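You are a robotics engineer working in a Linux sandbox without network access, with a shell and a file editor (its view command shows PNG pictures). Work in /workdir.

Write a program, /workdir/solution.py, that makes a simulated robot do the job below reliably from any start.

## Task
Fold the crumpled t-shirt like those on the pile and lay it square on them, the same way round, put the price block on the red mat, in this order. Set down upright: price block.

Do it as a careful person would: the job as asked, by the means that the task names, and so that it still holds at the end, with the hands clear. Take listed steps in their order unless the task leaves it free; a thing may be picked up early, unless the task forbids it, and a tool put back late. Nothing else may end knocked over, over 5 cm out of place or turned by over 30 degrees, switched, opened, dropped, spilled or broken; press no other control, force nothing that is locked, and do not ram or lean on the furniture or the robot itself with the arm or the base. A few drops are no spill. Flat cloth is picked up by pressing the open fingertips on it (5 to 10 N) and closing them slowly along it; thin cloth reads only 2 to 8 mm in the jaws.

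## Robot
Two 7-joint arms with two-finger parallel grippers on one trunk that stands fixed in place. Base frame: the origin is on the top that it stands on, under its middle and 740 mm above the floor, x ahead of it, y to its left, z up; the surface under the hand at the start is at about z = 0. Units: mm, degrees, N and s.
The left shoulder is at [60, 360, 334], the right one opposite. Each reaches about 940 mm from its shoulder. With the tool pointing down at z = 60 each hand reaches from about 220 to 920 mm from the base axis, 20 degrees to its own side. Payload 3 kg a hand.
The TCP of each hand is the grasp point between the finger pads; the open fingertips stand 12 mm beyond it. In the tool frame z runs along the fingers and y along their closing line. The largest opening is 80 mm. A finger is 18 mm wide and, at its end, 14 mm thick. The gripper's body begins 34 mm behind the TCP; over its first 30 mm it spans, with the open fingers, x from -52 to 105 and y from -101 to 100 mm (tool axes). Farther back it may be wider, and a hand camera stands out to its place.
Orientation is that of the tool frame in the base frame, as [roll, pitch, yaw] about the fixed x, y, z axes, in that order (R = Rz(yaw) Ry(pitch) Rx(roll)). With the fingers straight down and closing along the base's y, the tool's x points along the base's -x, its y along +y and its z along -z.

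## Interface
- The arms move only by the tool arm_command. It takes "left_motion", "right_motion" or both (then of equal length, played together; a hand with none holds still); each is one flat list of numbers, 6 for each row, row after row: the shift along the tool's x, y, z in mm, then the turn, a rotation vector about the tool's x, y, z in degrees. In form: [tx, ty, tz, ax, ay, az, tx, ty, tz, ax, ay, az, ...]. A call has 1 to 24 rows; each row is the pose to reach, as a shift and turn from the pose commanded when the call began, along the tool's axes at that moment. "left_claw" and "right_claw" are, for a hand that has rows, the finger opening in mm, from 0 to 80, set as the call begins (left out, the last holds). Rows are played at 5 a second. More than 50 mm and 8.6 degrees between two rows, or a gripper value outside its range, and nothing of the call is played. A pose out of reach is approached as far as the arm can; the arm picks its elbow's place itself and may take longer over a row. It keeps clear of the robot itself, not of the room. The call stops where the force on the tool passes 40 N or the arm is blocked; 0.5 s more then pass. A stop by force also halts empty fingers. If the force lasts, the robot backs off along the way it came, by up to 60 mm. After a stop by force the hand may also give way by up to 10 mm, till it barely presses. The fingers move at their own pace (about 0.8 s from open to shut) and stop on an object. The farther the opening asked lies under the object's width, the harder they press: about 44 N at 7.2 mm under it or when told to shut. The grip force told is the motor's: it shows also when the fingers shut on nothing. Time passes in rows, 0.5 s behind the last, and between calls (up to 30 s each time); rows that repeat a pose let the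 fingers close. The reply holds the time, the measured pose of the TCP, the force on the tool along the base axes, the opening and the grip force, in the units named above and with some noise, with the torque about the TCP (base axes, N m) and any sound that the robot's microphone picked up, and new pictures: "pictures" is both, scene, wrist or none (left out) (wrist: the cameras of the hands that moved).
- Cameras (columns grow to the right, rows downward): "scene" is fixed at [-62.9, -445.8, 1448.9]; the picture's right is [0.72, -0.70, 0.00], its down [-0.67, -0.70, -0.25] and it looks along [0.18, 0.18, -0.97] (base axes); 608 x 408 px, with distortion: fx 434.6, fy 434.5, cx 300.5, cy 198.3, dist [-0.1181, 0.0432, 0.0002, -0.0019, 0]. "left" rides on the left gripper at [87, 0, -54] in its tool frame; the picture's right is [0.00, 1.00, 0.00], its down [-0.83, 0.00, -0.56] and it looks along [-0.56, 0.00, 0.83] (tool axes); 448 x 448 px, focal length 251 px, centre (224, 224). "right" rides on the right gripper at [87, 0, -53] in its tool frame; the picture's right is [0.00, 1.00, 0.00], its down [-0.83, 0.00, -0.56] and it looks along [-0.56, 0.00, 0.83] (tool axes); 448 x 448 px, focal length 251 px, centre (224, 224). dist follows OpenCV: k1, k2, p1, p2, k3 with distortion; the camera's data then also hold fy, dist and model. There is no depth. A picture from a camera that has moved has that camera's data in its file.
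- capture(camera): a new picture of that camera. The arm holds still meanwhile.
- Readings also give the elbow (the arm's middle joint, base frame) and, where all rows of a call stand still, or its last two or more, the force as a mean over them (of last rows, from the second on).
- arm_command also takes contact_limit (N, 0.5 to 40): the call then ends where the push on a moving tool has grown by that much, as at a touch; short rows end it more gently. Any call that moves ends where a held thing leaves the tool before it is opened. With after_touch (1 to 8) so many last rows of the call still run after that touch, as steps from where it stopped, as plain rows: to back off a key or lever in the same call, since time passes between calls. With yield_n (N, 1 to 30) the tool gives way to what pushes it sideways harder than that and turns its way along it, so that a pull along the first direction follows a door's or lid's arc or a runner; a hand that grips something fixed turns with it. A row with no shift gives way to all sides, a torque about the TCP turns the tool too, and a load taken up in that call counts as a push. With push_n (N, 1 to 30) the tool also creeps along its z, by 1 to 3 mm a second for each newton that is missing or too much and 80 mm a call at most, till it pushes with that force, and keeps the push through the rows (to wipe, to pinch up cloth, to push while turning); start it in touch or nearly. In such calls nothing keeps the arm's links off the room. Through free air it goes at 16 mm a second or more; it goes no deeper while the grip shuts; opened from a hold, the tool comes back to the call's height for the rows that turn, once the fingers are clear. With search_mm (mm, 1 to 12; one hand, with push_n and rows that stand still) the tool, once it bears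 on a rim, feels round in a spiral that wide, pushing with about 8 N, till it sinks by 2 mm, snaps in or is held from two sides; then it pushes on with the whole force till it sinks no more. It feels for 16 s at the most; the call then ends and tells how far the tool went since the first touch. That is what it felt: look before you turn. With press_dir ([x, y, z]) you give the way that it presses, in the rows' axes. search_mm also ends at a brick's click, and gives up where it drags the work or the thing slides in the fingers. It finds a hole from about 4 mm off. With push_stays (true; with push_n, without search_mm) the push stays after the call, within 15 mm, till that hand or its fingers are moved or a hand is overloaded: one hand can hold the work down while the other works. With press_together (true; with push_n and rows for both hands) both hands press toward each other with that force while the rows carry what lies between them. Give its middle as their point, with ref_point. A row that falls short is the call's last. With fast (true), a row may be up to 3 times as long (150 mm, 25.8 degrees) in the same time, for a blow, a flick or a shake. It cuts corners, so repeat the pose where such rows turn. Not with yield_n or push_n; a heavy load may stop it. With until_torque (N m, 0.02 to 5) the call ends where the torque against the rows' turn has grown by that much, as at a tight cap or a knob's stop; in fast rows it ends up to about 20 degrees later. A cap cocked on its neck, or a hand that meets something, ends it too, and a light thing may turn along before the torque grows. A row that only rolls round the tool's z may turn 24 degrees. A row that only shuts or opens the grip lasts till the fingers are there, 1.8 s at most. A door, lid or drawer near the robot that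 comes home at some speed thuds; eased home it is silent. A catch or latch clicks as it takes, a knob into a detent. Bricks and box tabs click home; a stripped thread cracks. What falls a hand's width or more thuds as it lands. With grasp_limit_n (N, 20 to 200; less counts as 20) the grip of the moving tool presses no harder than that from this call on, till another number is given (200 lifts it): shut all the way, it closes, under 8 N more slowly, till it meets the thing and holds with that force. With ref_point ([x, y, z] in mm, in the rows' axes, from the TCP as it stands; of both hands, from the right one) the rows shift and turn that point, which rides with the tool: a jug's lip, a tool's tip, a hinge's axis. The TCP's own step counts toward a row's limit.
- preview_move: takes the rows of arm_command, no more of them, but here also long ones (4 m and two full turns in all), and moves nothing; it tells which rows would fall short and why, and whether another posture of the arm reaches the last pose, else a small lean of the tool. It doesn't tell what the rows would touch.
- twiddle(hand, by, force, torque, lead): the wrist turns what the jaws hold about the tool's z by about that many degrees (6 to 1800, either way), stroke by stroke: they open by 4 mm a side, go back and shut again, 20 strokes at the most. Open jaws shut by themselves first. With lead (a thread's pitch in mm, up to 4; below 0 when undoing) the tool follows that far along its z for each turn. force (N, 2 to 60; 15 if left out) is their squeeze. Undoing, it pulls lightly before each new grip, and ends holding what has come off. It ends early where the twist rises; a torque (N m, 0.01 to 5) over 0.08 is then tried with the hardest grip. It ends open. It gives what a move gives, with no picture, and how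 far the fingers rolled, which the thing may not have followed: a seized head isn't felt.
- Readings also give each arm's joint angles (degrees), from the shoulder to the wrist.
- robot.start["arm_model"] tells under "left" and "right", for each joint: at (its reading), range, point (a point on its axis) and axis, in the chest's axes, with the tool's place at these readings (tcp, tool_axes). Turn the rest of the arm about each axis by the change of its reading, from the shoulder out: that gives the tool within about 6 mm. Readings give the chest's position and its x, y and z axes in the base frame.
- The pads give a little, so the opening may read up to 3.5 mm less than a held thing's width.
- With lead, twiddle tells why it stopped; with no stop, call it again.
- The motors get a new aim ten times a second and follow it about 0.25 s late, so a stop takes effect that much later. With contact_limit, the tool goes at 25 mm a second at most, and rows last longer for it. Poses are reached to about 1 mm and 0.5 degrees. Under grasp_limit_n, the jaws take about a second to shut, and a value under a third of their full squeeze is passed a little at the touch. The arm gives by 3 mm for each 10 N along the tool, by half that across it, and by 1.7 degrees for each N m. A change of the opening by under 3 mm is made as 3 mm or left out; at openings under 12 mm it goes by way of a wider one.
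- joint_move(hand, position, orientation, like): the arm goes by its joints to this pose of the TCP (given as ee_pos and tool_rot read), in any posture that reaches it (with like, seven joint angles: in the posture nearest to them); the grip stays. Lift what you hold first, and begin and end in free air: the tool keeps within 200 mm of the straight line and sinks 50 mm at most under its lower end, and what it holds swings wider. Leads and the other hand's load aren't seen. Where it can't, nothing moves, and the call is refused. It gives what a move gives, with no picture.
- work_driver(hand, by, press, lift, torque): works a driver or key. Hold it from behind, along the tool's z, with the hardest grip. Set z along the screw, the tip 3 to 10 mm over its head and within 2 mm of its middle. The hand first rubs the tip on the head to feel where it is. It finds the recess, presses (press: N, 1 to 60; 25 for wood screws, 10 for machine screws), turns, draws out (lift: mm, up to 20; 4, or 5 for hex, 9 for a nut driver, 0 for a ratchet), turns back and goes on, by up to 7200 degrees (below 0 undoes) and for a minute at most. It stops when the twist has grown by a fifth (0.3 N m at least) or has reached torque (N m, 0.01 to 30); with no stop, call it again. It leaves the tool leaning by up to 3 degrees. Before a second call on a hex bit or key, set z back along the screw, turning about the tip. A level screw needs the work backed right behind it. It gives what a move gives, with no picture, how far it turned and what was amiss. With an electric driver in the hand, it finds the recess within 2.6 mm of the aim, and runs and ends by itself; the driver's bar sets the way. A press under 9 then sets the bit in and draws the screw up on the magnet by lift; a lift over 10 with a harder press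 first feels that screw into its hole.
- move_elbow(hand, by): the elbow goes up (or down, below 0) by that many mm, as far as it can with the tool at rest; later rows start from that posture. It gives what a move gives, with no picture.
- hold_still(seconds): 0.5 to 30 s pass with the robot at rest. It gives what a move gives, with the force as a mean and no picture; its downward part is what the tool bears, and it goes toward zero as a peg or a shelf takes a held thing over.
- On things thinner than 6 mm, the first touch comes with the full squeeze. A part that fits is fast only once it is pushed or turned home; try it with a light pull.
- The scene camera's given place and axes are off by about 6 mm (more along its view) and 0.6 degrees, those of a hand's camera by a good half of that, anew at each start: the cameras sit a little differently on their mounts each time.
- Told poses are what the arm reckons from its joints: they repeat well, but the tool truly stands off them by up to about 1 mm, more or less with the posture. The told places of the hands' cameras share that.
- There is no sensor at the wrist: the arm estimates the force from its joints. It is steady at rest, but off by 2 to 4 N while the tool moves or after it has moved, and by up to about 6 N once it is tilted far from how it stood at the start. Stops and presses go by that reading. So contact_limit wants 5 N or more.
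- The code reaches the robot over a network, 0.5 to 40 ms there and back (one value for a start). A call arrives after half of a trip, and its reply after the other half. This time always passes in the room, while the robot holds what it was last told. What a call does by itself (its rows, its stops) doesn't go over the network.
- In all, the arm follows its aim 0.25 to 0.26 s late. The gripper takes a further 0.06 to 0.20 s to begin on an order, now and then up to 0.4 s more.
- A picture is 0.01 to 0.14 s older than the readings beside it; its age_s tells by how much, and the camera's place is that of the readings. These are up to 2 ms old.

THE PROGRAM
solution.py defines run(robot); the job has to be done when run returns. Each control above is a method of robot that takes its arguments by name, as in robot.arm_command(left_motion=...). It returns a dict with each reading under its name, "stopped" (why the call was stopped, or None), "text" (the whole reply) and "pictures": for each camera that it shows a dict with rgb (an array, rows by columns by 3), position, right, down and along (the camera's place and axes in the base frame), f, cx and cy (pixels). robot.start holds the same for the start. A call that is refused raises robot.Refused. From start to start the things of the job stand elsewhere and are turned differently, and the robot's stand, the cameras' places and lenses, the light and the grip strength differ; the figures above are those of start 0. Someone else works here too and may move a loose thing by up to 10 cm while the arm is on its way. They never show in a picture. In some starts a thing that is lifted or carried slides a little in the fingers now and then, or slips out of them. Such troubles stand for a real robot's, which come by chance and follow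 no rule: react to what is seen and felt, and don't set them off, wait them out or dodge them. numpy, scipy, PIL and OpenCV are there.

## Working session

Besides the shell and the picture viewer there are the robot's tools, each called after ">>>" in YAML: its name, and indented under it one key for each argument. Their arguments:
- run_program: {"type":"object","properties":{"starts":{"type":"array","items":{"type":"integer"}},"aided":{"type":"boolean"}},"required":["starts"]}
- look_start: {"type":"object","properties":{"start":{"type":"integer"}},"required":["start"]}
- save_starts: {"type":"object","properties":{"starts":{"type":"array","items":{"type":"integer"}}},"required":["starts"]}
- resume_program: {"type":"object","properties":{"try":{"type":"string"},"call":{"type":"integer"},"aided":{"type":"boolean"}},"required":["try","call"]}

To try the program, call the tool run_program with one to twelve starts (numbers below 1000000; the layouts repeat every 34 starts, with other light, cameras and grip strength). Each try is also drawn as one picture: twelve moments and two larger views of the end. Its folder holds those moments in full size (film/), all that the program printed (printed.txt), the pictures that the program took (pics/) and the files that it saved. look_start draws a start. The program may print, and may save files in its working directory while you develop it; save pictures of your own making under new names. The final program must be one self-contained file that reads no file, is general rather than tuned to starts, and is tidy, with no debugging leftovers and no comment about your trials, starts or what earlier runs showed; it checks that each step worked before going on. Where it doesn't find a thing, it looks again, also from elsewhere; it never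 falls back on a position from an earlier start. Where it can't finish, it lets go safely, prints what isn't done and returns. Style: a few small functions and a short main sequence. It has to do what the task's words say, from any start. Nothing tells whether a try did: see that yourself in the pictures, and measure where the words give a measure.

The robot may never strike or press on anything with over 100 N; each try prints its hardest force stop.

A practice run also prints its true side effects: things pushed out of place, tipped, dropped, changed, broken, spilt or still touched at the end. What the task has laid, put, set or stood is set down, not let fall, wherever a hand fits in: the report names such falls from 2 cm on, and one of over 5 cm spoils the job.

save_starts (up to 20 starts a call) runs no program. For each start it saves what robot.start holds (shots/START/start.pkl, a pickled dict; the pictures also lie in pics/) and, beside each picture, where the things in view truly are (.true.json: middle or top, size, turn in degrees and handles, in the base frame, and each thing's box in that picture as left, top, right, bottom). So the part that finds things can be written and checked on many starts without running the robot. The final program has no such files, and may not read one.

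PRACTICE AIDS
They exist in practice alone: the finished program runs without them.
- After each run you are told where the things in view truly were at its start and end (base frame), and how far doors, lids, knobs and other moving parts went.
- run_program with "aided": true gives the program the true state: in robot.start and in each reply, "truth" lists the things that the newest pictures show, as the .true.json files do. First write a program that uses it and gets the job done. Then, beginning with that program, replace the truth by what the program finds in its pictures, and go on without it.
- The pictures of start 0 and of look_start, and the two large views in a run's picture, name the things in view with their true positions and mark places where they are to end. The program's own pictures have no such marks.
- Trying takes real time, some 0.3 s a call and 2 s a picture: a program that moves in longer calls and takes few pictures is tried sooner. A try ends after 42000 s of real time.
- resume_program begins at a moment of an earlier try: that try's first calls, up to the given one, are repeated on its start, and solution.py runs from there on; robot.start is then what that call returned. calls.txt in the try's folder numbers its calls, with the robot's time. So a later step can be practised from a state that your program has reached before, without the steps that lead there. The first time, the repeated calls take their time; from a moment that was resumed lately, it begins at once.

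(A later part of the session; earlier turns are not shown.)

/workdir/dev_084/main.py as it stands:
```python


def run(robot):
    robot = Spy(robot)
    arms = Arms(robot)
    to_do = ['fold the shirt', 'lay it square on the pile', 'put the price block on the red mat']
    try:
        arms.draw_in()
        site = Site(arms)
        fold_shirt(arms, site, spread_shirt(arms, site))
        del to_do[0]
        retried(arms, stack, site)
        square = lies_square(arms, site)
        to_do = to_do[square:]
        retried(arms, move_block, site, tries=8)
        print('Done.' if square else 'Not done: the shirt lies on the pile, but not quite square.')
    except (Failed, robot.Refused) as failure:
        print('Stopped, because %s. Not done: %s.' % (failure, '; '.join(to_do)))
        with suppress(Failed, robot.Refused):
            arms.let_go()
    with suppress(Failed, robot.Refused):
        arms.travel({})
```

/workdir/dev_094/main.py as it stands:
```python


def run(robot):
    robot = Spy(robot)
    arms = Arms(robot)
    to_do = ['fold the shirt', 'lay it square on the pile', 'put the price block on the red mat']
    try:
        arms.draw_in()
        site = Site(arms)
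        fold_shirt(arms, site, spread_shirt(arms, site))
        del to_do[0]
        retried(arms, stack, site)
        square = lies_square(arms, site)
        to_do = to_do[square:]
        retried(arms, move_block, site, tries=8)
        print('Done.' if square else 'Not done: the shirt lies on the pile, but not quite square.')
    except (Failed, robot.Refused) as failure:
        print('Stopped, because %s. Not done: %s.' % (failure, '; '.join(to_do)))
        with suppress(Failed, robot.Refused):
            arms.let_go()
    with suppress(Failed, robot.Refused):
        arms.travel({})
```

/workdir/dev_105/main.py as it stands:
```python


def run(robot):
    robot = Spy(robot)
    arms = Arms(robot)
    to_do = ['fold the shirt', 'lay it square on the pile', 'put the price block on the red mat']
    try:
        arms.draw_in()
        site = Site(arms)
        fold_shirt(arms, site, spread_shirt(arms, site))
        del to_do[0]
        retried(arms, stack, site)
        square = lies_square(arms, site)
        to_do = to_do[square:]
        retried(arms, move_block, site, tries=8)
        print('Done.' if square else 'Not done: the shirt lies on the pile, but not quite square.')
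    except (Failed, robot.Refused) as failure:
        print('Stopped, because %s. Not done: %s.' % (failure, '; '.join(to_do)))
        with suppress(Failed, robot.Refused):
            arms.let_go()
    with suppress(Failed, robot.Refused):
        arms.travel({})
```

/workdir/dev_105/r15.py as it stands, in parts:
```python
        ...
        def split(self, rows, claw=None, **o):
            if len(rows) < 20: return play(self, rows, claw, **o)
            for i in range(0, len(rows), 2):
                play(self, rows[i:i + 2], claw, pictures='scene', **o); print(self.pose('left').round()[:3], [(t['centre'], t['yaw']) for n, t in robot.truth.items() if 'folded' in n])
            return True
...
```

```bash
cd /workdir && python3 tmp/end.py 105 >/dev/null; cp tmp/v.jpg tmp/v_end105.jpg; cat tmp/end.py; ls; ls -d */105* 2>/dev/null | head -20
```

```text
# end.py RUN.. : without a log: the packet before its last pull and the stack, collar down, with the pile as it was before
exec(open('tmp/t1.py').read().split("if __name__")[0]); exec(open('dev/c_steps.py').read()); log=lambda *a:None
S=312
def upright(P,f,z,half=165,size=S):
    pl=Plan(P,f.origin,half*1.42,cell=1.0,z=z); im=np.clip(pl.rgb*255,0,255).astype(np.uint8)[::-1,::-1,::-1].copy()
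    q=np.array([px(pl,p) for p in [f.at(-half,-half),f.at(-half,half),f.at(half,-half)]],np.float32)
    return cv2.warpAffine(im,cv2.getAffineTransform(q,np.float32([(0,0),(size,0),(0,size)])),(size,size))
def meas(P,c,beside=None):
    fo=lambda pl: pl.nearest(pl.cloth()&(beside.gap(pl.xy)>10 if beside else True),c,15000)
    pl=Plan(P,c,230,z=40); top=np.median(pl.heights(110)[fo(pl)]); pl=Plan(P,c,230,z=top-8); return Folded(pl,fo(pl),top)
def aim(P):
    c=np.mean([p['position'][:2]+p['along'][:2]*(p['position'][2]-40)/-p['along'][2] for p in P],0); d=np.mean([p['along'][:2] for p in P],0); return c-40*d/norm(d)
ims=[]
for d in [d for r in sys.argv[1:] for d in sorted(glob.glob(f'runs/{r}*'))]:
    fs=sorted(f for f in glob.glob(d+'/pics/*.png') if '/000_' not in f); Z=[json.load(open(f[:-4]+'.json'))['position'][2] for f in fs]
    pairs=[]; i=0
    while i<len(fs)-1:
        if fs[i][-9:]==fs[i+1][-9:] and 385<Z[i]<425 and 385<Z[i+1]<425: pairs.append([load(f) for f in fs[i:i+2]]); i+=1
        i+=1
    mo={h:mount_error(load(d+'/pics/000_%s.png'%h)) for h in HANDS}
    try:
        pile=meas(pairs[0],aim(pairs[0]))
        for P in pairs[1:-1]:
            if norm(aim(P)-pile.origin)<110: pile=meas(P,pile.origin)
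        pk=meas(pairs[-2],aim(pairs[-2]),pile); whole=meas(pairs[-1],pile.origin)
    except Exception as e: print(d,'--',repr(e)); continue
    im=upright(pairs[-2],pk,pk.top-8); cv2.putText(im,'%s L%d %dx%d'%(d[5:].replace('_start',' '),int(d.split('start')[1])%34,pk.length,pk.width),(4,14),0,.45,(255,255,255),1); ims.append(im)
    im=upright(pairs[-1],pile,whole.top-8); k=S/330
    for e,c in ((0,(0,0,255)),(25,(255,0,0))): cv2.rectangle(im,(int(S/2-(94.5+e)*k),int(S/2-(114.5+e)*k)),(int(S/2+(94.5+e)*k),int(S/2+(114.5+e)*k)),c,1)
    sh=whole.plan.nearest(whole.plan.cloth()&(whole.plan.heights(110)>whole.top-17),pile.origin,15000); lo,hi=np.percentile(pile.of(whole.plan.xy[sh]),[.3,99.7],axis=0)
    off=np.r_[lo+[114.5,94.5],hi-[114.5,94.5]].round().astype(int)
    cv2.putText(im,'edges %s top %d'%(off.tolist(),whole.top),(4,14),0,.45,(255,255,255),1); ims.append(im); print(d[5:],'whole %dx%d'%(whole.length,whole.width),'edges',off,open(d+'/printed.txt').read().strip()[:60])
sheet(ims,1900)
__pycache__
dev
dev_023
dev_029
dev_031
dev_039
dev_043
dev_045
dev_046
dev_049
dev_050
dev_051
dev_052
dev_055
dev_062
dev_065
dev_072
dev_077
dev_081
dev_083
dev_084
dev_094
dev_105
pics
runs
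shots
solution.py
start0
tmp
runs/105_start1054
runs/105_start1055
runs/105_start1056
runs/105_start1057
runs/105_start1058
runs/105_start1059
runs/105_start1060
runs/105_start1061
runs/105_start1062
runs/105_start1063
runs/105_start1064
runs/105_start1065
```

View /workdir/tmp/v_end105.jpg

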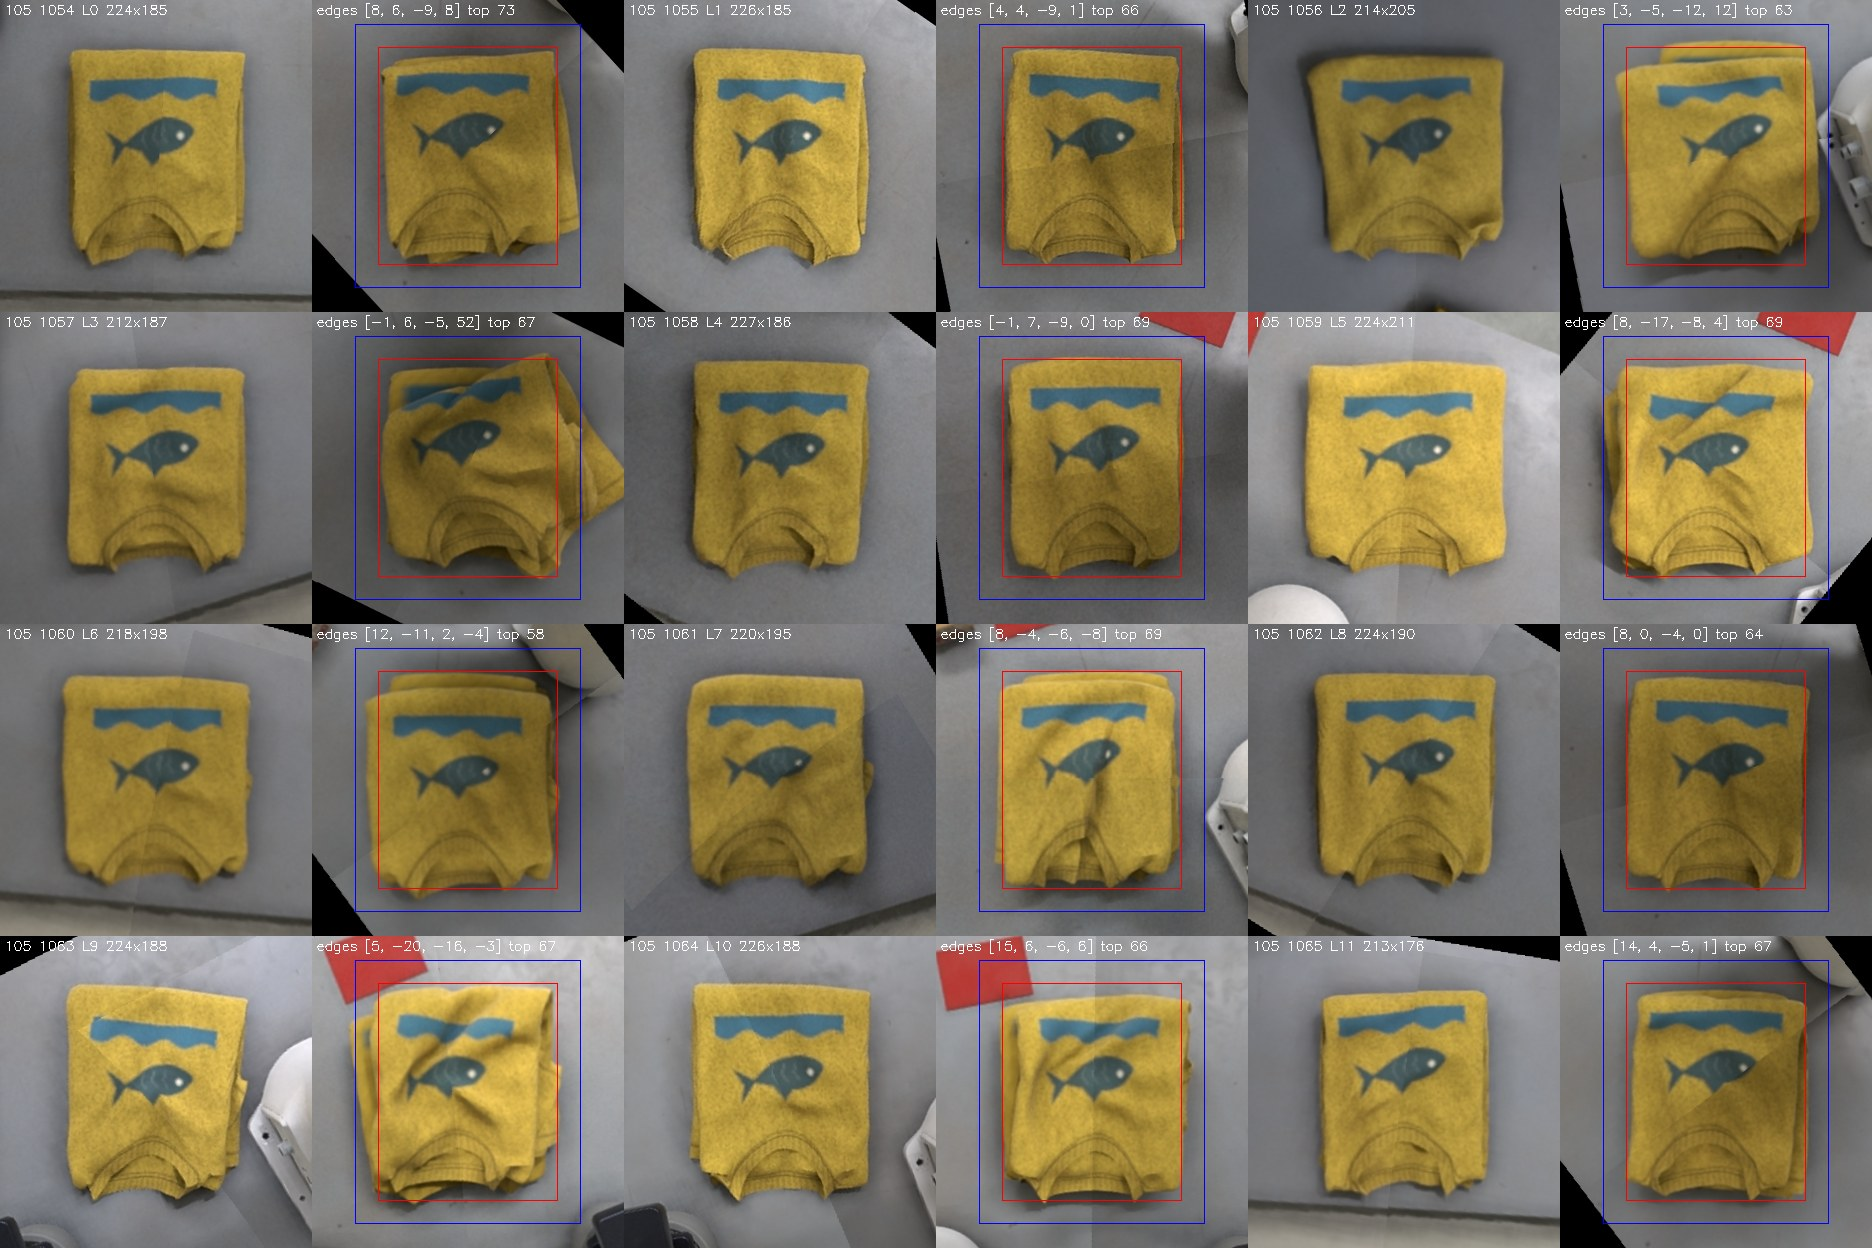

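```bash
cd /workdir && python3 tmp/peep.py 105 | tail -13; python3 tmp/prn.py 105 | tail -13; tail -45 runs/105_start1057/calls.txt | cut -c1-170; ls runs/105_start1057/film
```

```text
105_start1054 pile [224. 184.] packet [224. 185.] stack [218. 201.] sticks out [[2, 1], [2, 1]]
105_start1055 pile [224. 186.] packet [226. 185.] stack [225. 189.] sticks out [[2, 1], [1, 2]]
105_start1056 pile [225. 185.] packet [215. 205.] stack [231. 206.] sticks out [[2, 2], [3, 1]]
105_start1057 pile [223. 184.] packet [212. 188.] stack [235. 262.] sticks out [[1, 1], [44, 5]]
105_start1058 pile [223. 186.] packet [227. 186.] stack [231. 186.] sticks out [[4, 1], [3, 1]]
105_start1059 pile [224. 186.] packet [224. 212.] stack [223. 223.] sticks out [[3, 1], [8, 2]]
105_start1060 pile [223. 189.] packet [218. 198.] stack [236. 201.] sticks out [[4, 2], [5, 2]]
105_start1061 pile [224. 184.] packet [221. 196.] stack [228. 193.] sticks out [[9, 1], [2, 1]]
105_start1062 pile [225. 186.] packet [224. 190.] stack [225. 190.] sticks out [[1, 1], [1, 2]]
105_start1063 pile [223. 182.] packet [225. 189.] stack [223. 217.] sticks out [[5, 2], [7, 1]]
105_start1064 pile [225. 183.] packet [227. 189.] stack [216. 201.] sticks out [[2, 2], [4, 1]]
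105_start1065 pile [225. 185.] packet [213. 177.] stack [220. 188.] sticks out [[1, 2], [1, 2]]
1054 L0 pile 2352 t-1 ratio 1.22..1.23 t [-3]
1055 L1 pile 2356 t-1 ratio 0.98..1.12 t [1]
1056 L2 pile 2416 t0 ratio 0.95..1.31 t [-1]
1057 L3 pile 2448 t-1 ratio 1.18..1.19 t [-2]
1058 L4 pile 2156 t0 ratio 1.27..1.27 t [3]
1059 L5 pile 2032 t-2 ratio 1.05..1.17 t [2]
1060 L6 pile 2276 t-5 ratio 1.20..1.20 t [0]
1061 L7 pile 2192 t-2 ratio 1.08..1.14 t [-4]
1062 L8 pile 2140 t-3 ratio 1.29..1.41 t [7]
1063 L9 pile 2076 t-1 ratio 1.21..2.43 t [-5]
1064 L10 pile 2084 t-1 ratio 1.06..1.52 t [-3]
1065 L11 pile 2256 t-2 ratio 1.28..1.28 t [-4]
139 249.4 s arm_command
140 251.9 s joint_move
141 252.0 s capture
142 253.7 s joint_move
143 253.7 s capture
144 259.8 s joint_move
145 259.8 s preview_move
146 262.5 s arm_command
147 263.2 s arm_command
148 264.8 s arm_command
149 270.1 s arm_command
150 271.2 s arm_command
151 271.2 s capture
152 272.6 s arm_command
153 275.1 s arm_command
154 276.4 s arm_command
155 281.5 s joint_move
156 281.5 s capture
157 282.6 s joint_move
158 282.7 s capture
159 287.4 s joint_move
160 287.5 s capture
161 287.5 s capture
162 290.2 s joint_move
163 293.2 s joint_move
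164 293.2 s capture
165 293.2 s capture
166 296.1 s joint_move
167 300.2 s joint_move
168 300.3 s capture
169 302.0 s joint_move
170 302.0 s capture
171 304.3 s joint_move
172 304.3 s preview_move
173 305.4 s arm_command
174 305.5 s capture
175 309.2 s arm_command
176 310.5 s arm_command
177 313.8 s arm_command
178 316.4 s arm_command
179 317.7 s arm_command
180 319.6 s arm_command
181 321.0 s joint_move
182 321.0 s capture
183 324.8 s joint_move
00_0s.png
01_19s.png
02_39s.png
03_69s.png
04_88s.png
05_105s.png
06_126s.png
07_157s.png
08_190s.png
09_237s.png
10_287s.png
11_325s.png
```

```bash
cd /workdir && wc -l dev/*.py | tail -30; grep -n "^def \|^class " dev/c_steps.py dev/main.py
```

```text
  408 dev/a_geo.py
  131 dev/b_see.py
  735 dev/c_steps.py
    7 dev/final.py
   51 dev/h_log.py
   38 dev/kin.py
   22 dev/main.py
    1 dev/model.py
   39 dev/r0.py
   26 dev/r1.py
   27 dev/r10.py
   18 dev/r11.py
   15 dev/r12.py
   22 dev/r13.py
   13 dev/r14.py
   21 dev/r15.py
   14 dev/r16.py
   15 dev/r17.py
   28 dev/r2.py
   19 dev/r3.py
   11 dev/r4.py
    6 dev/r5.py
   32 dev/r6.py
    3 dev/r7.py
   41 dev/r7lib.py
   19 dev/r8.py
   19 dev/r9.py
 1781 total
dev/c_steps.py:5:def nearer(place):
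dev/c_steps.py:9:def look(arms, centre, apart=150, z=400):
dev/c_steps.py:15:def overhead(arms, centre, z=290, sides=(-40, 40)):
dev/c_steps.py:27:def survey(arms, attempt=0):
dev/c_steps.py:34:class Folded(Frame):
dev/c_steps.py:54:def measure_folded(arms, centre, beside=None):
dev/c_steps.py:72:def measure_pile(arms, site):
dev/c_steps.py:79:def measure_packet(arms, site):
dev/c_steps.py:88:class Site:
dev/c_steps.py:127:def outline(arms, site):
dev/c_steps.py:137:def point(xy, z, closing, tilt=0):
dev/c_steps.py:141:def pressing(pose, width):
dev/c_steps.py:147:def pinch(arms, station, width, inward=np.zeros(2), thick=CLOTH, rake=0):
dev/c_steps.py:173:def check_hold(arms, hands):
dev/c_steps.py:178:def release(arms, slack, wipe=()):
dev/c_steps.py:186:def lead(arms, ways, inward, width, left_over=0, step=32, **grip):
dev/c_steps.py:197:def lay_down(arms, stations, drift, slack):
dev/c_steps.py:205:def press_along(arms, ways):
dev/c_steps.py:215:def turn_over(start, end, inward, heights):
dev/c_steps.py:220:def until(done, step, arms, site, points, *more):
dev/c_steps.py:237:def choose_places(pile, front):
dev/c_steps.py:247:def heap_lobes(arms, place):
dev/c_steps.py:261:def bring_heap(arms, site):
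dev/c_steps.py:282:def outermost(points, direction):
dev/c_steps.py:287:def open_out(arms, site, points, cuffs):
dev/c_steps.py:319:def hem_of(site, points, depth):
dev/c_steps.py:326:def hem_shows(site, points, *_):
dev/c_steps.py:332:def overlap(site, hem):
dev/c_steps.py:337:def lay_flat(arms, site, points):
dev/c_steps.py:358:def lies_flat(site, points):
dev/c_steps.py:365:def spread_shirt(arms, site):
dev/c_steps.py:374:def flap_grips(site, points, hem, side, line):
dev/c_steps.py:383:def fold_side(arms, site, points, hem, side, line):
dev/c_steps.py:398:def side_is_in(*args):
dev/c_steps.py:402:def slide_shirt(arms, site, hem, goal, side=0):
dev/c_steps.py:414:def fold_sides(arms, site, points):
dev/c_steps.py:425:def draw_back(arms, site, points):
dev/c_steps.py:435:def hem_drift(arms, site, hem):
dev/c_steps.py:448:def fold_half(arms, site, points):
dev/c_steps.py:468:def is_halved(site, points):
dev/c_steps.py:472:def fold_shirt(arms, site, points):
dev/c_steps.py:482:def sliding(site, packet, stage):
dev/c_steps.py:491:def staging(site, packet, far_side=False):
dev/c_steps.py:506:def crossing(site, packet):
dev/c_steps.py:525:def slide(arms, site, packet, stage):
dev/c_steps.py:534:def slide_to(arms, site, packet, stage):
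dev/c_steps.py:545:def tucked(arms, site, packet):
dev/c_steps.py:563:def rim_grip(packet, pull, inside):
dev/c_steps.py:569:def held_high(station):
dev/c_steps.py:575:def pushed(arms, pile, side):
dev/c_steps.py:585:def tow(arms, site, packet, goal, pull, bend=None):
dev/c_steps.py:619:def landing(pile, packet):
dev/c_steps.py:627:def stack(arms, site):
dev/c_steps.py:643:def lies_square(arms, site):
dev/c_steps.py:658:def find(arms, site, colour, size, place=None):
dev/c_steps.py:679:def body_gap(poses, pile):
dev/c_steps.py:685:def block_ways(site, block, mat):
dev/c_steps.py:700:def move_block(arms, site):
dev/c_steps.py:726:def retried(arms, step, *args, tries=4):
dev/main.py:3:def run(robot):
```

```bash
cd /workdir && sed -n 1,235p dev/c_steps.py
```

```text
# ---------------------------------------------------------------- looking round

def nearer(place):
    return 'left' if place[1] > 0 else 'right'


def look(arms, centre, apart=150, z=400):
    """A picture from each hand of the table round `centre`."""
    arms.travel(leaned({h: np.r_[centre + [0, apart * SIDE[h]], z, -90 * SIDE[h], 0, 8 * SIDE[h]] for h in HANDS}))
    return arms.shots()


def overhead(arms, centre, z=290, sides=(-40, 40)):
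    """Pictures from side by side, straight above `centre`, by the nearer hand."""
    hand = nearer(centre)
    out = heading(way(heading(centre - SHOULDER[hand])) + way(heading(centre - POLE)))
    pictures = []
    for side in sides:
        xy = Frame(centre, out).at(34, side)
        arms.travel(leaned({hand: np.r_[xy, z, wrist_turn(hand, xy, out), -16 * way(out)]}))
        pictures += arms.shots([hand])
    return pictures


def survey(arms, attempt=0):
    """A coarse plan of all the table. Each further attempt sees it from other places."""
    ahead = (0, 70, -70)[attempt % 3]
    arms.travel({hand: rest(hand) + [ahead, 0, 0, 0, 0, 0] for hand in HANDS})
    return Plan(arms.shots() + look(arms, np.array([330 + ahead, 0]), 230, 450), (300, 0), (400, 920), cell=4, z=20)


class Folded(Frame):
    """A folded shirt: a frame at its middle that faces its collar, its length, width and the height of its top."""

    def __init__(self, plan, mask, top):
        frame, *size = box(plan.xy[mask])
        marks = plan.xy[mask & plan.printed()]
        self.print_area = len(marks) * plan.cell ** 2
        if self.print_area < 500:
            raise Failed('no print shows on the folded shirt')
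        quarter = round(wrap(heading(frame.origin - marks.mean(axis=0)) - frame.angle) / 90)
        super().__init__(frame.origin, wrap(frame.angle + 90 * quarter))
        self.length, self.width = self.size = np.roll(size, quarter)
        self.top, self.plan, self.points, self.rim = top, plan, plan.xy[mask], self.origin + RIM * self.size @ self.axes

    def gap(self, points):
        """How far the points are from the shirt; below zero within it."""
        beyond = abs(self.of(points)) - self.size / 2
        return norm(np.maximum(beyond, 0), axis=-1) + np.minimum(beyond.max(axis=-1), 0)


def measure_folded(arms, centre, beside=None):
    """Measure the folded shirt near `centre`, from right above it. `beside` is a pile that is no part of it."""
    def found(plan):
        return plan.nearest(plan.cloth() & (beside.gap(plan.xy) > 10 if beside else True), centre, 15000)

    for _ in range(3):
        pictures = overhead(arms, centre, 330)
        plan = Plan(pictures, centre, 230, z=40)
        top = np.median(plan.heights(110)[found(plan)])
        plan = Plan(pictures, centre, 230, z=top - 8)
        shirt = Folded(plan, found(plan), top)
        if norm(shirt.origin - centre) < 45:
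            break
        centre = shirt.origin
    log('folded', show(shirt))
    return shirt


def measure_pile(arms, site):
    """Measure the pile anew, since it may have been moved. Where something lies against it, the last measure stands."""
    pile = measure_folded(arms, site.pile.origin)
    if abs(pile.size - site.pile.size).max() < 30:
        site.pile = pile


def measure_packet(arms, site):
    """Measure the folded shirt, which has to lie whole on the table, with its print showing."""
    packet = measure_folded(arms, site.shirt, site.pile)
    site.shirt = packet.origin
    if abs(packet.size - site.pile.size).max() > 60 or packet.print_area < 0.66 * site.pile.print_area:
        raise Failed('the shirt has not kept its shape')
    return packet


class Site:
    """The pile, the middle of the heap, the table's front edge, the floor to open the shirt out on and the bench to fold it at."""

    def __init__(self, arms):
        for attempt in range(3):
            plan = survey(arms, attempt)
            self.front = front_edge(plan.pictures[2:])
            ROOM['behind'] = min(ROOM['behind'], self.front - TABLE[0] + 15)
            blobs = plan.blobs(plan.cloth(), 15000)
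            blobs.sort(key=lambda blob: -(blob & plan.printed()).sum() * (blob.sum() / np.prod(box(plan.xy[blob])[1:])) ** 4)
            with suppress(Failed):
                if len(blobs) > 1:
                    self.pile = measure_folded(arms, plan.xy[blobs[0]].mean(axis=0))
                    break
        else:
            raise Failed('the pile and the shirt are not both in sight')
        self.heap = plan.xy[max(blobs[1:], key=np.sum)].mean(axis=0)
        self.blocks = [plan.xy[blob].mean(axis=0) for blob in self.sighted(plan, WOOD, BLOCK)[:1]]
        self.floor, self.bench = choose_places(self.pile, self.front)
        self.draped = False     # whether the flat shirt lies partly over the pile
        self.shirt = None       # the shirt's middle, once it is folded
        log('site', self.front, self.heap.round(), show(self.bench), np.round(self.blocks).tolist(), {h: m.round(1).tolist() for h, m in arms.mounts.items()})

    def clash(self, frames, size, clear_of_pile=False):
        """How far cloth of this size, at these frames, would run into something or off the table."""
        rims = np.array([frame.origin + RIM * size @ frame.axes for frame in frames])
        gaps = [norm(rims - centre, axis=2) - radius for centre, radius in FEET + [(place, 40) for place in self.blocks]]
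        gaps += [self.pile.gap(rims) - 10] * clear_of_pile
        over_edge = max(rims[..., 0].max() - min(self.front + 20, AHEAD - 15), self.front - TABLE[0] - rims[..., 0].min(),
                        abs(rims[..., 1]).max() - TABLE[1])
        return max(0, 12 - np.min(gaps)) + max(0, over_edge)

    def sighted(self, plan, colour, size):
        """The patches on the table that may be a thing of this colour and size, those nearest to the pile first."""
        gap, area = self.pile.gap(plan.xy), size[0] * size[1]
        blobs = plan.blobs(plan.colour(*colour) & (gap > 12) & (plan.xy[..., 0] < self.front + 10), area / 4)
        return sorted((blob for blob in blobs if blob.sum() * plan.cell ** 2 < 4 * area), key=lambda blob: gap[blob].mean())


def outline(arms, site):
    """The points of the table that the shirt covers."""
    middle = site.bench.at(200)
    plan = Plan(look(arms, middle), middle, 380)
    on_bench = (abs(site.bench.of(plan.xy) - [FLAT[0] / 2, 0]) < FLAT / 2).all(axis=2)
    return plan.xy[plan.nearest(plan.cloth() & ((site.pile.gap(plan.xy) > 25) | on_bench & site.draped), middle, 15000)]


# ---------------------------------------------------------------- handling cloth

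def point(xy, z, closing, tilt=0):
    return np.r_[xy, z, closing, tilt]


def pressing(pose, width):
    """The pose at the height where the fingertips, `width` apart, press on cloth that lies on the table."""
    corners = rotation(pose).apply(list(product((-9, 9), (-width / 2, width / 2), [TIP])))
    return np.r_[pose[:2], 1.8 - corners[:, 2].min(), pose[3:]]


def pinch(arms, station, width, inward=np.zeros(2), thick=CLOTH, rake=0):
    """Press the open fingertips on the cloth and close them toward `inward`. A hand that has caught less than `thick` bites deeper.

    On their way down they skim outward over the cloth by `rake`, which unrolls an edge that lies turned back.
    """
    hands = list(station)
    for more in (0, 7, 14):
        low = {hand: pressing(pose, width + more) + np.r_[inward * more / 2, 0, 0, 0, 0] for hand, pose in station.items()}
        skim = [shifted(low, np.r_[inward * part, 9]) for part in range(rake, 0, -10)]
        arms.move([shifted(low, np.r_[inward * rake, by]) for by in (50, 38, 27, 16)] + skim
                  + [raised(low, by) for by in (6, 4, 3, 2, 1, 0)], 30, claw=width + more)
        excess = {hand: np.clip(arms.reading[hand + '_contact_force'][2] - 4, -4, 8) for hand in low}
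        arms.play([{hand: pose + [0, 0, excess[hand] / 4, 0, 0, 0] for hand, pose in arms.poses(low).items()}])
        low = arms.poses(low)
        for eased_by in (0, 3, 6):
            shut = {hand: pose + np.r_[inward * (width + more) / 2, eased_by, 0, 0, 0] for hand, pose in low.items()}
            if arms.play(divided([arms.poses(low), shut], 12) + [shut] * 2, claw=0):
                break
        station = {hand: pose for hand, pose in station.items() if arms.opening(hand) < thick}
        if more == 14 or not station:
            break
        log('REBITE', list(station))
        arms.play([raised(arms.poses(station), by) for by in (4, 4, 4, 25)], claw=30)
    check_hold(arms, hands)


def check_hold(arms, hands):
    if not all(map(arms.holds, hands)):
        raise Failed('it is not in the jaws')


def release(arms, slack, wipe=()):
    """Loosen the shut jaws by `slack`, draw them along the stations `wipe` so that the cloth slides out, and back them out."""
    way_out = [arms.poses(arms.shut()), *wipe]
    clear = {hand: backed(pose, 40) for hand, pose in way_out[-1].items()}
    arms.play(way_out[:1] * 3 + divided(way_out + [clear], 15), claw=[slack + 2 * arms.opening(hand) for hand in way_out[0]])
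    arms.play(divided([arms.poses(clear), clear, clear, over(clear, 70)], 35), claw=80)


def lead(arms, ways, inward, width, left_over=0, step=32, **grip):
    """Pinch the cloth at the start of one of the ways and take it along, but for the last `left_over` stations. Returns those."""
    stations = arms.start_on(ways)
    reached = len(stations) - left_over
    pinch(arms, stations[0], width, way(inward), **grip)
    log('leans', [round(p[4:] @ way(inward - 90)) for p in stations[-1].values()] if left_over else '')
    arms.move(stations[1:reached], step)
    check_hold(arms, stations[0])
    return stations[reached:]


def lay_down(arms, stations, drift, slack):
    """Take the cloth along the stations, all shifted by `drift`, and let it slide out of the jaws on the way to the last one."""
    *carry, wipe = (shifted(station, np.r_[drift, 0]) for station in stations)
    arms.play(divided([arms.poses(wipe), *carry], 16))
    check_hold(arms, wipe)
    release(arms, slack, [wipe])


def press_along(arms, ways):
    """Press the open fingertips on the cloth and slide it along the table."""
    stations = arms.start_on(ways)
    arms.move([raised(stations[0], by) for by in (40, 28, 17, 8, 0)], 30, claw=80)
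    arms.play(stations[:1] * 9, push_n=10)
    low = arms.poses(stations[0])
    arms.move([{h: np.r_[pose[:2], low[h][2], pose[3:]] for h, pose in station.items()} for station in stations[1:]], 25, push_n=10)
    arms.move([raised(arms.poses(low), 30), over(arms.poses(low), 80)], 30)


def turn_over(start, end, inward, heights):
    """A track that takes an edge from `start` over to `end`, by way of six heights."""
    return [point(start + (end - start) * part, z, inward) for part, z in zip((0.07, 0.25, 0.5, 0.75, 0.93, 1), heights)]


def until(done, step, arms, site, points, *more):
    """Do a step on the shirt, look at it, and do the step again while its outline is not as it should be."""
    for _ in range(4):
        try:
            step(arms, site, points, *more)
        except Failed as failure:
            log('FAILED', step.__name__, failure)
            arms.let_go()
        points = outline(arms, site)
        if done(site, points, *more):
            return points
        log('NOT DONE', step.__name__)
    raise Failed('the step "%s" does not come out right' % step.__name__.replace('_', ' '))


# ---------------------------------------------------------------- spreading the shirt
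```

```bash
cd /workdir && sed -n 470,735p dev/c_steps.py; cat dev/main.py
```

```text
def fold_shirt(arms, site, points):
    """Fold both sides of the flat shirt in and then fold it in half."""
    points = fold_sides(arms, site, points)
    if hem_of(site, points, 220)[0].at(STRIP)[0] > site.front + 10:
        points = draw_back(arms, site, points)
    site.shirt = until(is_halved, fold_half, arms, site, points).mean(axis=0)


# ---------------------------------------------------------------- stacking

def sliding(site, packet, stage):
    """How much the folded shirt runs into on its clearest way along the table to `stage`, and its frames on that way."""
    options = []
    for aside in product((0, -130, 130), repeat=2):
        frames = route(packet, stage, (packet.origin + stage.origin) / 2 + aside)
        options.append((site.clash(frames[1:], packet.size, True) + 0.01 * norm(aside), frames))
    return min(options, key=first)


def staging(site, packet, far_side=False):
    """Where to lay the folded shirt, turned like the pile, for one straight pull onto it; and how ill that goes.

    The pull is best by a corner of the fold, and fair by a side. The open collar end must not lead.
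    """
    pile, size, options = site.pile, packet.size, []
    for pull in np.arange(-177.5, 180, 5):
        stage = Frame(pile.at(*-way(pull) * ((size / abs(way(pull))).min() + 105)), pile.angle)
        faults = site.clash(route(stage, pile)[:-1], size) + (0 if far_side else sliding(site, packet, stage)[0])
        cost = 3 * faults + np.interp(pull, PULLS, HARM)
        options.append((cost + cramp([pile.at(*rim_grip(packet, pull, 10))], 185), stage))
    log('stage', far_side, *[(round(c), show(f)) for c, f in [min(options, key=first)]])
    return min(options, key=first)


def crossing(site, packet):
    """How to tow the folded shirt over the pile to its far side: the frames at both ends, the bend between them and the leading side.

    The way leads near the pile's middle, since a drag on its rim would turn the pile.
    """
    pile, size, options = site.pile, packet.size, []
    xs = range(270, 380, 15), range(220, 420, 20), (-60, 0, 60, 120)
    for *ahead, before, beyond, pull in product(*xs, (350, 420), (270, 320), (139, -152)):
        start, bend, end = np.c_[ahead, pile.origin[1] + np.sign(pile.origin[1]) * np.array([-before, -110, beyond])]
        start, end = Frame(start, heading(bend - start) - pull), Frame(end, heading(end - bend) - pull)
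        frames = route(start, end, bend, 14)
        turns = abs(wrap(start.angle - packet.angle)) + 2 * abs(wrap(end.angle - pile.angle)) + abs(wrap(end.angle - start.angle))
        faults = site.clash(frames, size) + site.clash([start, end], size, True)
        lever = min(norm(frame.origin - pile.origin) for frame in frames)
        options.append((3 * faults + 0.2 * turns + 0.5 * max(lever, 70), start, end, bend, pull))
    log('cross', *[(round(c), show(a), show(b), d.round(), p) for c, a, b, d, p in [min(options, key=first)]])
    return min(options, key=first)[1:]


def slide(arms, site, packet, stage):
    """Press the open fingertips on the leading part of the folded shirt and slide it along the table."""
    frames = sliding(site, packet, stage)[1]
    ahead = np.clip(packet.of(stage.origin) / 4, -45, 45)
    ways = [ways_along([[point(f.at(*ahead * share), max(packet.top + 4, 30), f.angle + closing) for f in frames]], site.pile, len(frames))
            for closing, share in ((0, (0.5, 1.2)), (90, (1, 0.5)))]
    press_along(arms, ways[0] + ways[1])


def slide_to(arms, site, packet, stage):
    """Slide the folded shirt until it lies at `stage`, and return it as it then lies."""
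    for _ in range(3):
        if abs(wrap(packet.angle - stage.angle)) < 7 and norm(packet.origin - stage.origin) < 25:
            break
        site.shirt = stage.origin
        slide(arms, site, packet, stage)
        packet = measure_packet(arms, site)
    return packet


def tucked(arms, site, packet):
    """Push back a sleeve that peeps out at a side of the folded shirt, and return the shirt as it then lies."""
    st = packet.of(packet.points)
    for side in (1, -1):
        reaches = {s: edge(st, 0, s, side, 4) for s in range(-60, 49, 6)}
        s, flank = max(reaches, key=lambda s: side * reaches[s]), np.median(list(reaches.values()))
        log('peep', side, s, round(side * (reaches[s] - flank)))
        if side * (reaches[s] - flank) > 8:
            track = [point(packet.at(s, t + side * by), 28, packet.angle) for t, by in ((reaches[s], 22), (flank, -12), (flank, 20))]
            with suppress(Failed):
                stations = arms.start_on(ways_along([track], site.pile, len(track), most=35))
                low = [raised({hand: pressing(pose, 10) for hand, pose in station.items()}, 8) for station in stations]
                arms.move([raised(low[0], 35), raised(low[0], 12), *low, raised(low[-1], 60)], 15, claw=10)
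            arms.let_go()
            return measure_packet(arms, site)
    return packet


def rim_grip(packet, pull, inside):
    """The place so far inside the folded shirt's rim by which a pull in this direction does not turn it."""
    drag = np.interp(pull, PULLS, DRAG) * way(pull + 90)
    return drag + way(pull) * ((packet.size / 2 - inside - drag * np.sign(way(pull))) / abs(way(pull))).min()


def held_high(station):
    """The station raised so far that the body of the leaning gripper does not press on the cloth."""
    pose, = station.values()
    return raised(station, max(0, -8 - rotation(pose).apply(BODY)[:, 2].min()))


def pushed(arms, pile, side):
    """The pile's middle as the towing hand sees it; the shirt that climbs it may have pushed it toward this side."""
    plan = Plan(arms.shots(arms.shut()), pile.origin, 200, z=0.65 * pile.top)
    s, t = pile.of(plan.xy[ndimage.binary_opening(plan.seen & (plan.saturation < 0.3))]).T
    bare = side * t[abs(s + 12) < pile.length / 2 - 23] - pile.width / 2
    bare = np.sort(bare[bare > -10])
    log('pushed', len(bare), bare[8:9].round())
    return pile.at(0, 0.75 * side * np.clip(bare[8], 0, 32) if len(bare) > 50 else 0)


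def tow(arms, site, packet, goal, pull, bend=None):
    """Pinch the folded shirt's rim on the side `pull`, lift that and tow the shirt to `goal`, over the pile or onto it.

    It goes slowly, or it would take the pile along.
    """
    pile, by_side, out = site.pile, abs(pull) < 123, way(pull)
    rim = rim_grip(packet, pull, 0)
    bite = np.interp(abs(pull), (93, 102), (54, 44)) if by_side else 32     # deeper at a side, to catch all the layers
    bite += np.clip(norm(packet.of(packet.points) - rim, axis=1).min() - 4, 0, 14)      # and where the cloth falls short of the rim
    grip = rim_grip(packet, pull, bite)
    width = min(norm(rim - grip) + 18, max(66, bite + 22), 80)

    def at(frame, z, beyond=0, tilt=0):
        return point(frame.at(*grip + beyond * out), z, frame.angle + pull + 180, tilt)

    log('draw', round(wrap(pull)), grip.round(), round(width))
    track, top = [at(packet, 22, width / 2, 6), at(packet, 40), at(packet, pile.top + 70, 25)], pile.top
    _, *frames, goal = route(packet, goal, bend, round(norm(goal.origin - packet.origin) / 85) + 1)
    for frame in frames:
        if pile.gap(frame.at(*grip)) > 30 and norm(frame.origin - goal.origin) < norm(pile.origin - goal.origin):
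            top = 0
        track.append(at(frame, top + 78))
    aim = Frame(goal.at(*out * (2 if by_side else 0)), goal.angle)
    wipe = max(10, 28 - cramp([aim.at(*grip + 28 * out)], 140))
    track += [at(aim, top + 62, -29), at(aim, top + 52, -6), at(aim, top + 35, 8), at(aim, top + 37, wipe)]
    ways = [(effort, stations[:1] + list(map(held_high, stations[1:]))) for effort, stations in ways_along([track], pile, steady=12)]
    last = lead(arms, ways, track[0][3], width, left_over=3, thick=5.5 if by_side else 3, step=14)
    site.shirt = goal.origin
    if top and abs(pull) < 145:
        pile.origin = pushed(arms, pile, np.sign(pull))
        site.shirt = landing(pile, packet).origin
    lay_down(arms, last, site.shirt - goal.origin, 18)


def landing(pile, packet):
    """Where to aim on the pile: a little off an arm's foot that is near."""
    shift = min(product(range(-12, 13, 2), repeat=2),
                key=lambda shift: cramp(pile.at(*shift) + RIM * packet.size @ pile.axes, 106) + 0.5 * norm(shift))
    log('landing', np.array(shift))
    return Frame(pile.at(*shift), pile.angle)


def stack(arms, site):
    """Line the folded shirt up beside the pile and tow it up onto it, from the far side if the near one has no room."""
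    measure_pile(arms, site)
    packet = tucked(arms, site, measure_packet(arms, site))
    (cost, stage), (far_cost, _) = (staging(site, packet, far_side) for far_side in (False, True))
    if cost > far_cost + 65 and abs(site.pile.origin[1]) > max(350, abs(packet.origin[1])):
        start, end, bend, pull = crossing(site, packet)
        tow(arms, site, slide_to(arms, site, packet, start), end, pull, bend)
        measure_pile(arms, site)
        packet = measure_packet(arms, site)
        stage = staging(site, packet, True)[1]
    packet = tucked(arms, site, slide_to(arms, site, packet, stage))
    pull = wrap(heading(site.pile.origin - packet.origin) - site.pile.angle)
    tow(arms, site, packet, landing(site.pile, packet), pull)


def lies_square(arms, site):
    """Whether the shirt, which is what stands higher than the pile did, lies square on it."""
    pile = site.pile
    whole = measure_folded(arms, pile.origin)
    if whole.top < pile.top + 10:
        raise Failed('the shirt is not on the pile')
    shirt = whole.plan.nearest(whole.plan.cloth() & (whole.plan.heights(110) > whole.top - 17), pile.origin, 15000)
    low, high = np.percentile(pile.of(whole.plan.xy[shirt]), [1, 99], axis=0)
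    log('square', low.round(), high.round())
    beyond = np.maximum(-low, high) - pile.size / 2
    return bool(abs(low + high).max() / 2 < 22 and beyond.max() < 25 and (whole.size - pile.size).max() < 35)


# ---------------------------------------------------------------- the block

def find(arms, site, colour, size, place=None):
    """A frame along the thing of this colour and size, seen from right above. It is first looked for at `place`."""
    for attempt in range(4):
        places = [place]
        if place is None or attempt:
            plan = survey(arms, attempt)
            places = [plan.xy[blob].mean(axis=0) for blob in site.sighted(plan, colour, size)[:2]]
        for place in places:
            for _ in range(3):
                plan = Plan(overhead(arms, place, 240, sides=[0]), place, 170, cell=1, z=size[2])
                found = [box(plan.xy[blob]) for blob in site.sighted(plan, colour, size)]
                log('  find', size, place.round(), [(show(f), round(a), round(b)) for f, a, b in found])
                if not found:
                    break
                frame, length, width = min(found, key=lambda one: norm(np.subtract(one[1:], size[:2])))
                if norm(frame.origin - place) < 25 and abs(np.subtract((length, width), size[:2])).max() < 14:
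                    return frame
                place = frame.origin
    raise Failed('the %s is not in sight' % ('block' if size == BLOCK else 'mat'))


def body_gap(poses, pile):
    """How far the gripper's body stays from the pile with the folded shirt on it."""
    places = poses[:, None, :3] + BODY @ rotation(poses).as_matrix().transpose(0, 2, 1)
    return np.hypot(np.maximum(pile.gap(places[..., :2]), 0), np.maximum(places[..., 2] - pile.top - 25, 0)).min()


def block_ways(site, block, mat):
    """Ways to take the block and set it on the mat, the easiest first. The hand leans alike all along, so it stays upright."""
    hand, options = nearer(mat.origin), []
    for quarter, lean, turn, shift in product(range(4), (0, 12, 22, 30, 38, 46), range(0, 360, 15), (-14, 0, 14)):
        take, put = (np.r_[xy, z, wrist_turn(hand, xy, yaw)] for xy, z, yaw in (
            (block.origin, 21, block.angle + 90 * quarter), (mat.at(shift), 21 + MAT[2], mat.angle + turn)))
        carry = np.vstack([take, np.linspace(take, put, 7) + [0, 0, 34, 0], put])
        poses = np.c_[carry, -lean * way(carry[:, 3]).T]
        cost = (3 * strain({hand: poses}) + 5 * max(0, 22 - body_gap(poses, site.pile)) + 0.015 * lean ** 2
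                + 25 * (quarter % 2) + 0.4 * abs(shift) + 0.08 * abs(put[3] - take[3]) + 40 * abs(way(turn + 90 * quarter)[1]))
        options.append((cost, poses))
    return [(cost, [{hand: pose} for pose in (backed(poses[0], 80), *poses, backed(poses[-1], 60))])
            for cost, poses in sorted(options, key=first)[:12:3]]


def move_block(arms, site):
    """Take the block, carry it clear of the mat's edge, set it down on the mat and see that it stands there."""
    mat, block = find(arms, site, RED, MAT), find(arms, site, WOOD, BLOCK, *site.blocks)
    hover, take, *carry, put, away = arms.start_on(block_ways(site, block, mat))
    hand, = take
    arms.move([hover], claw=80)
    plan = Plan(arms.shots([hand]), block.origin, 70, cell=1, z=BLOCK[2] * 0.7)
    seen = plan.xy[plan.nearest(plan.colour(*WOOD), block.origin, 900)].mean(axis=0)
    log('hover', block.of(seen).round())
    if norm(seen - block.origin) > 16:
        raise Failed('the block has been moved')
    arms.move([take], 20, contact_limit=15)
    arms.jaws([hand], 0, grasp_limit_n=30)
    if arms.opening(hand) < BLOCK[1] - 8:
        raise Failed('the block is not in the jaws')
    arms.move(carry, 25)
    arms.play(divided([carry[-1], put], 4) + [put], contact_limit=20)
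    check_hold(arms, [hand])
    arms.jaws([hand], 80)
    arms.move([away, over(put, 130)], 30)
    offset = mat.of(find(arms, site, WOOD, BLOCK, mat.origin).origin)
    log('on mat', offset.round())
    if abs(offset[0]) > 26 or abs(offset[1]) > 18:
        raise Failed('the block does not stand on the mat')


def retried(arms, step, *args, tries=4):
    """Do a step; where it fails, let go and begin it anew."""
    for left in reversed(range(tries)):
        try:
            return step(arms, *args)
        except Failed as failure:
            log('FAILED', step.__name__, failure)
            if not left:
                raise
            arms.let_go()


def run(robot):
    robot = Spy(robot)
    arms = Arms(robot)
    to_do = ['fold the shirt', 'lay it square on the pile', 'put the price block on the red mat']
    try:
        arms.draw_in()
        site = Site(arms)
        fold_shirt(arms, site, spread_shirt(arms, site))
        del to_do[0]
        retried(arms, stack, site)
        square = lies_square(arms, site)
        to_do = to_do[square:]
        retried(arms, move_block, site, tries=8)
        print('Done.' if square else 'Not done: the shirt lies on the pile, but not quite square.')
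    except (Failed, robot.Refused) as failure:
        print('Stopped, because %s. Not done: %s.' % (failure, '; '.join(to_do)))
        with suppress(Failed, robot.Refused):
            arms.let_go()
    with suppress(Failed, robot.Refused):
        arms.travel({})
```

```bash
cd /workdir && ls runs/105_start1057/pics | grep png | tail -22; cat > tmp/sh1.py <<'EOF'
import sys,glob,cv2,numpy as np
d=sys.argv[1]; a,b=int(sys.argv[2]),int(sys.argv[3])
fs=[f for f in sorted(glob.glob(d+'/pics/*.png')) if a<=int(f.split('/')[-1][:3])<=b]
ims=[]
for f in fs:
    im=cv2.imread(f); im=cv2.resize(im,(448,448)); cv2.putText(im,f.split('/')[-1],(4,16),0,.5,(255,255,255),1); ims.append(im)
while len(ims)%4: ims.append(np.zeros_like(ims[0]))
cv2.imwrite('tmp/v.jpg',np.vstack([np.hstack(ims[i:i+4]) for i in range(0,len(ims),4)]))
EOF
sed -n 120,158p runs/105_start1057/calls.txt | cut -c1-150; ls runs/105_start1057
```

```text
123_right.png
132_left.png
133_right.png
140_left.png
141_right.png
145_right.png
147_right.png
153_left.png
155_left.png
171_right.png
173_right.png
182_right.png
187_right.png
189_right.png
192_left.png
193_right.png
196_left.png
197_right.png
200_right.png
202_right.png
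207_right.png
216_right.png
120 214.9 s capture
121 217.9 s joint_move
122 219.6 s joint_move
123 221.0 s joint_move
124 225.2 s joint_move
125 225.2 s capture
126 226.9 s joint_move
127 226.9 s capture
128 228.8 s joint_move
129 229.9 s joint_move
130 231.5 s joint_move
131 234.6 s joint_move
132 237.0 s joint_move
133 238.5 s joint_move
134 239.7 s joint_move
135 239.7 s preview_move
136 241.7 s arm_command
137 244.0 s arm_command
138 247.3 s arm_command
139 249.4 s arm_command
140 251.9 s joint_move
141 252.0 s capture
142 253.7 s joint_move
143 253.7 s capture
144 259.8 s joint_move
145 259.8 s preview_move
146 262.5 s arm_command
147 263.2 s arm_command
148 264.8 s arm_command
149 270.1 s arm_command
150 271.2 s arm_command
151 271.2 s capture
152 272.6 s arm_command
153 275.1 s arm_command
154 276.4 s arm_command
155 281.5 s joint_move
156 281.5 s capture
157 282.6 s joint_move
158 282.7 s capture
calls.txt
film
film.png
pics
printed.txt
solution.py
```

```bash
cd /workdir && cmp solution.py tmp/final_105.py && echo same; python3 tmp/sh1.py runs/105_start1057 153 202
```

```text
same
```

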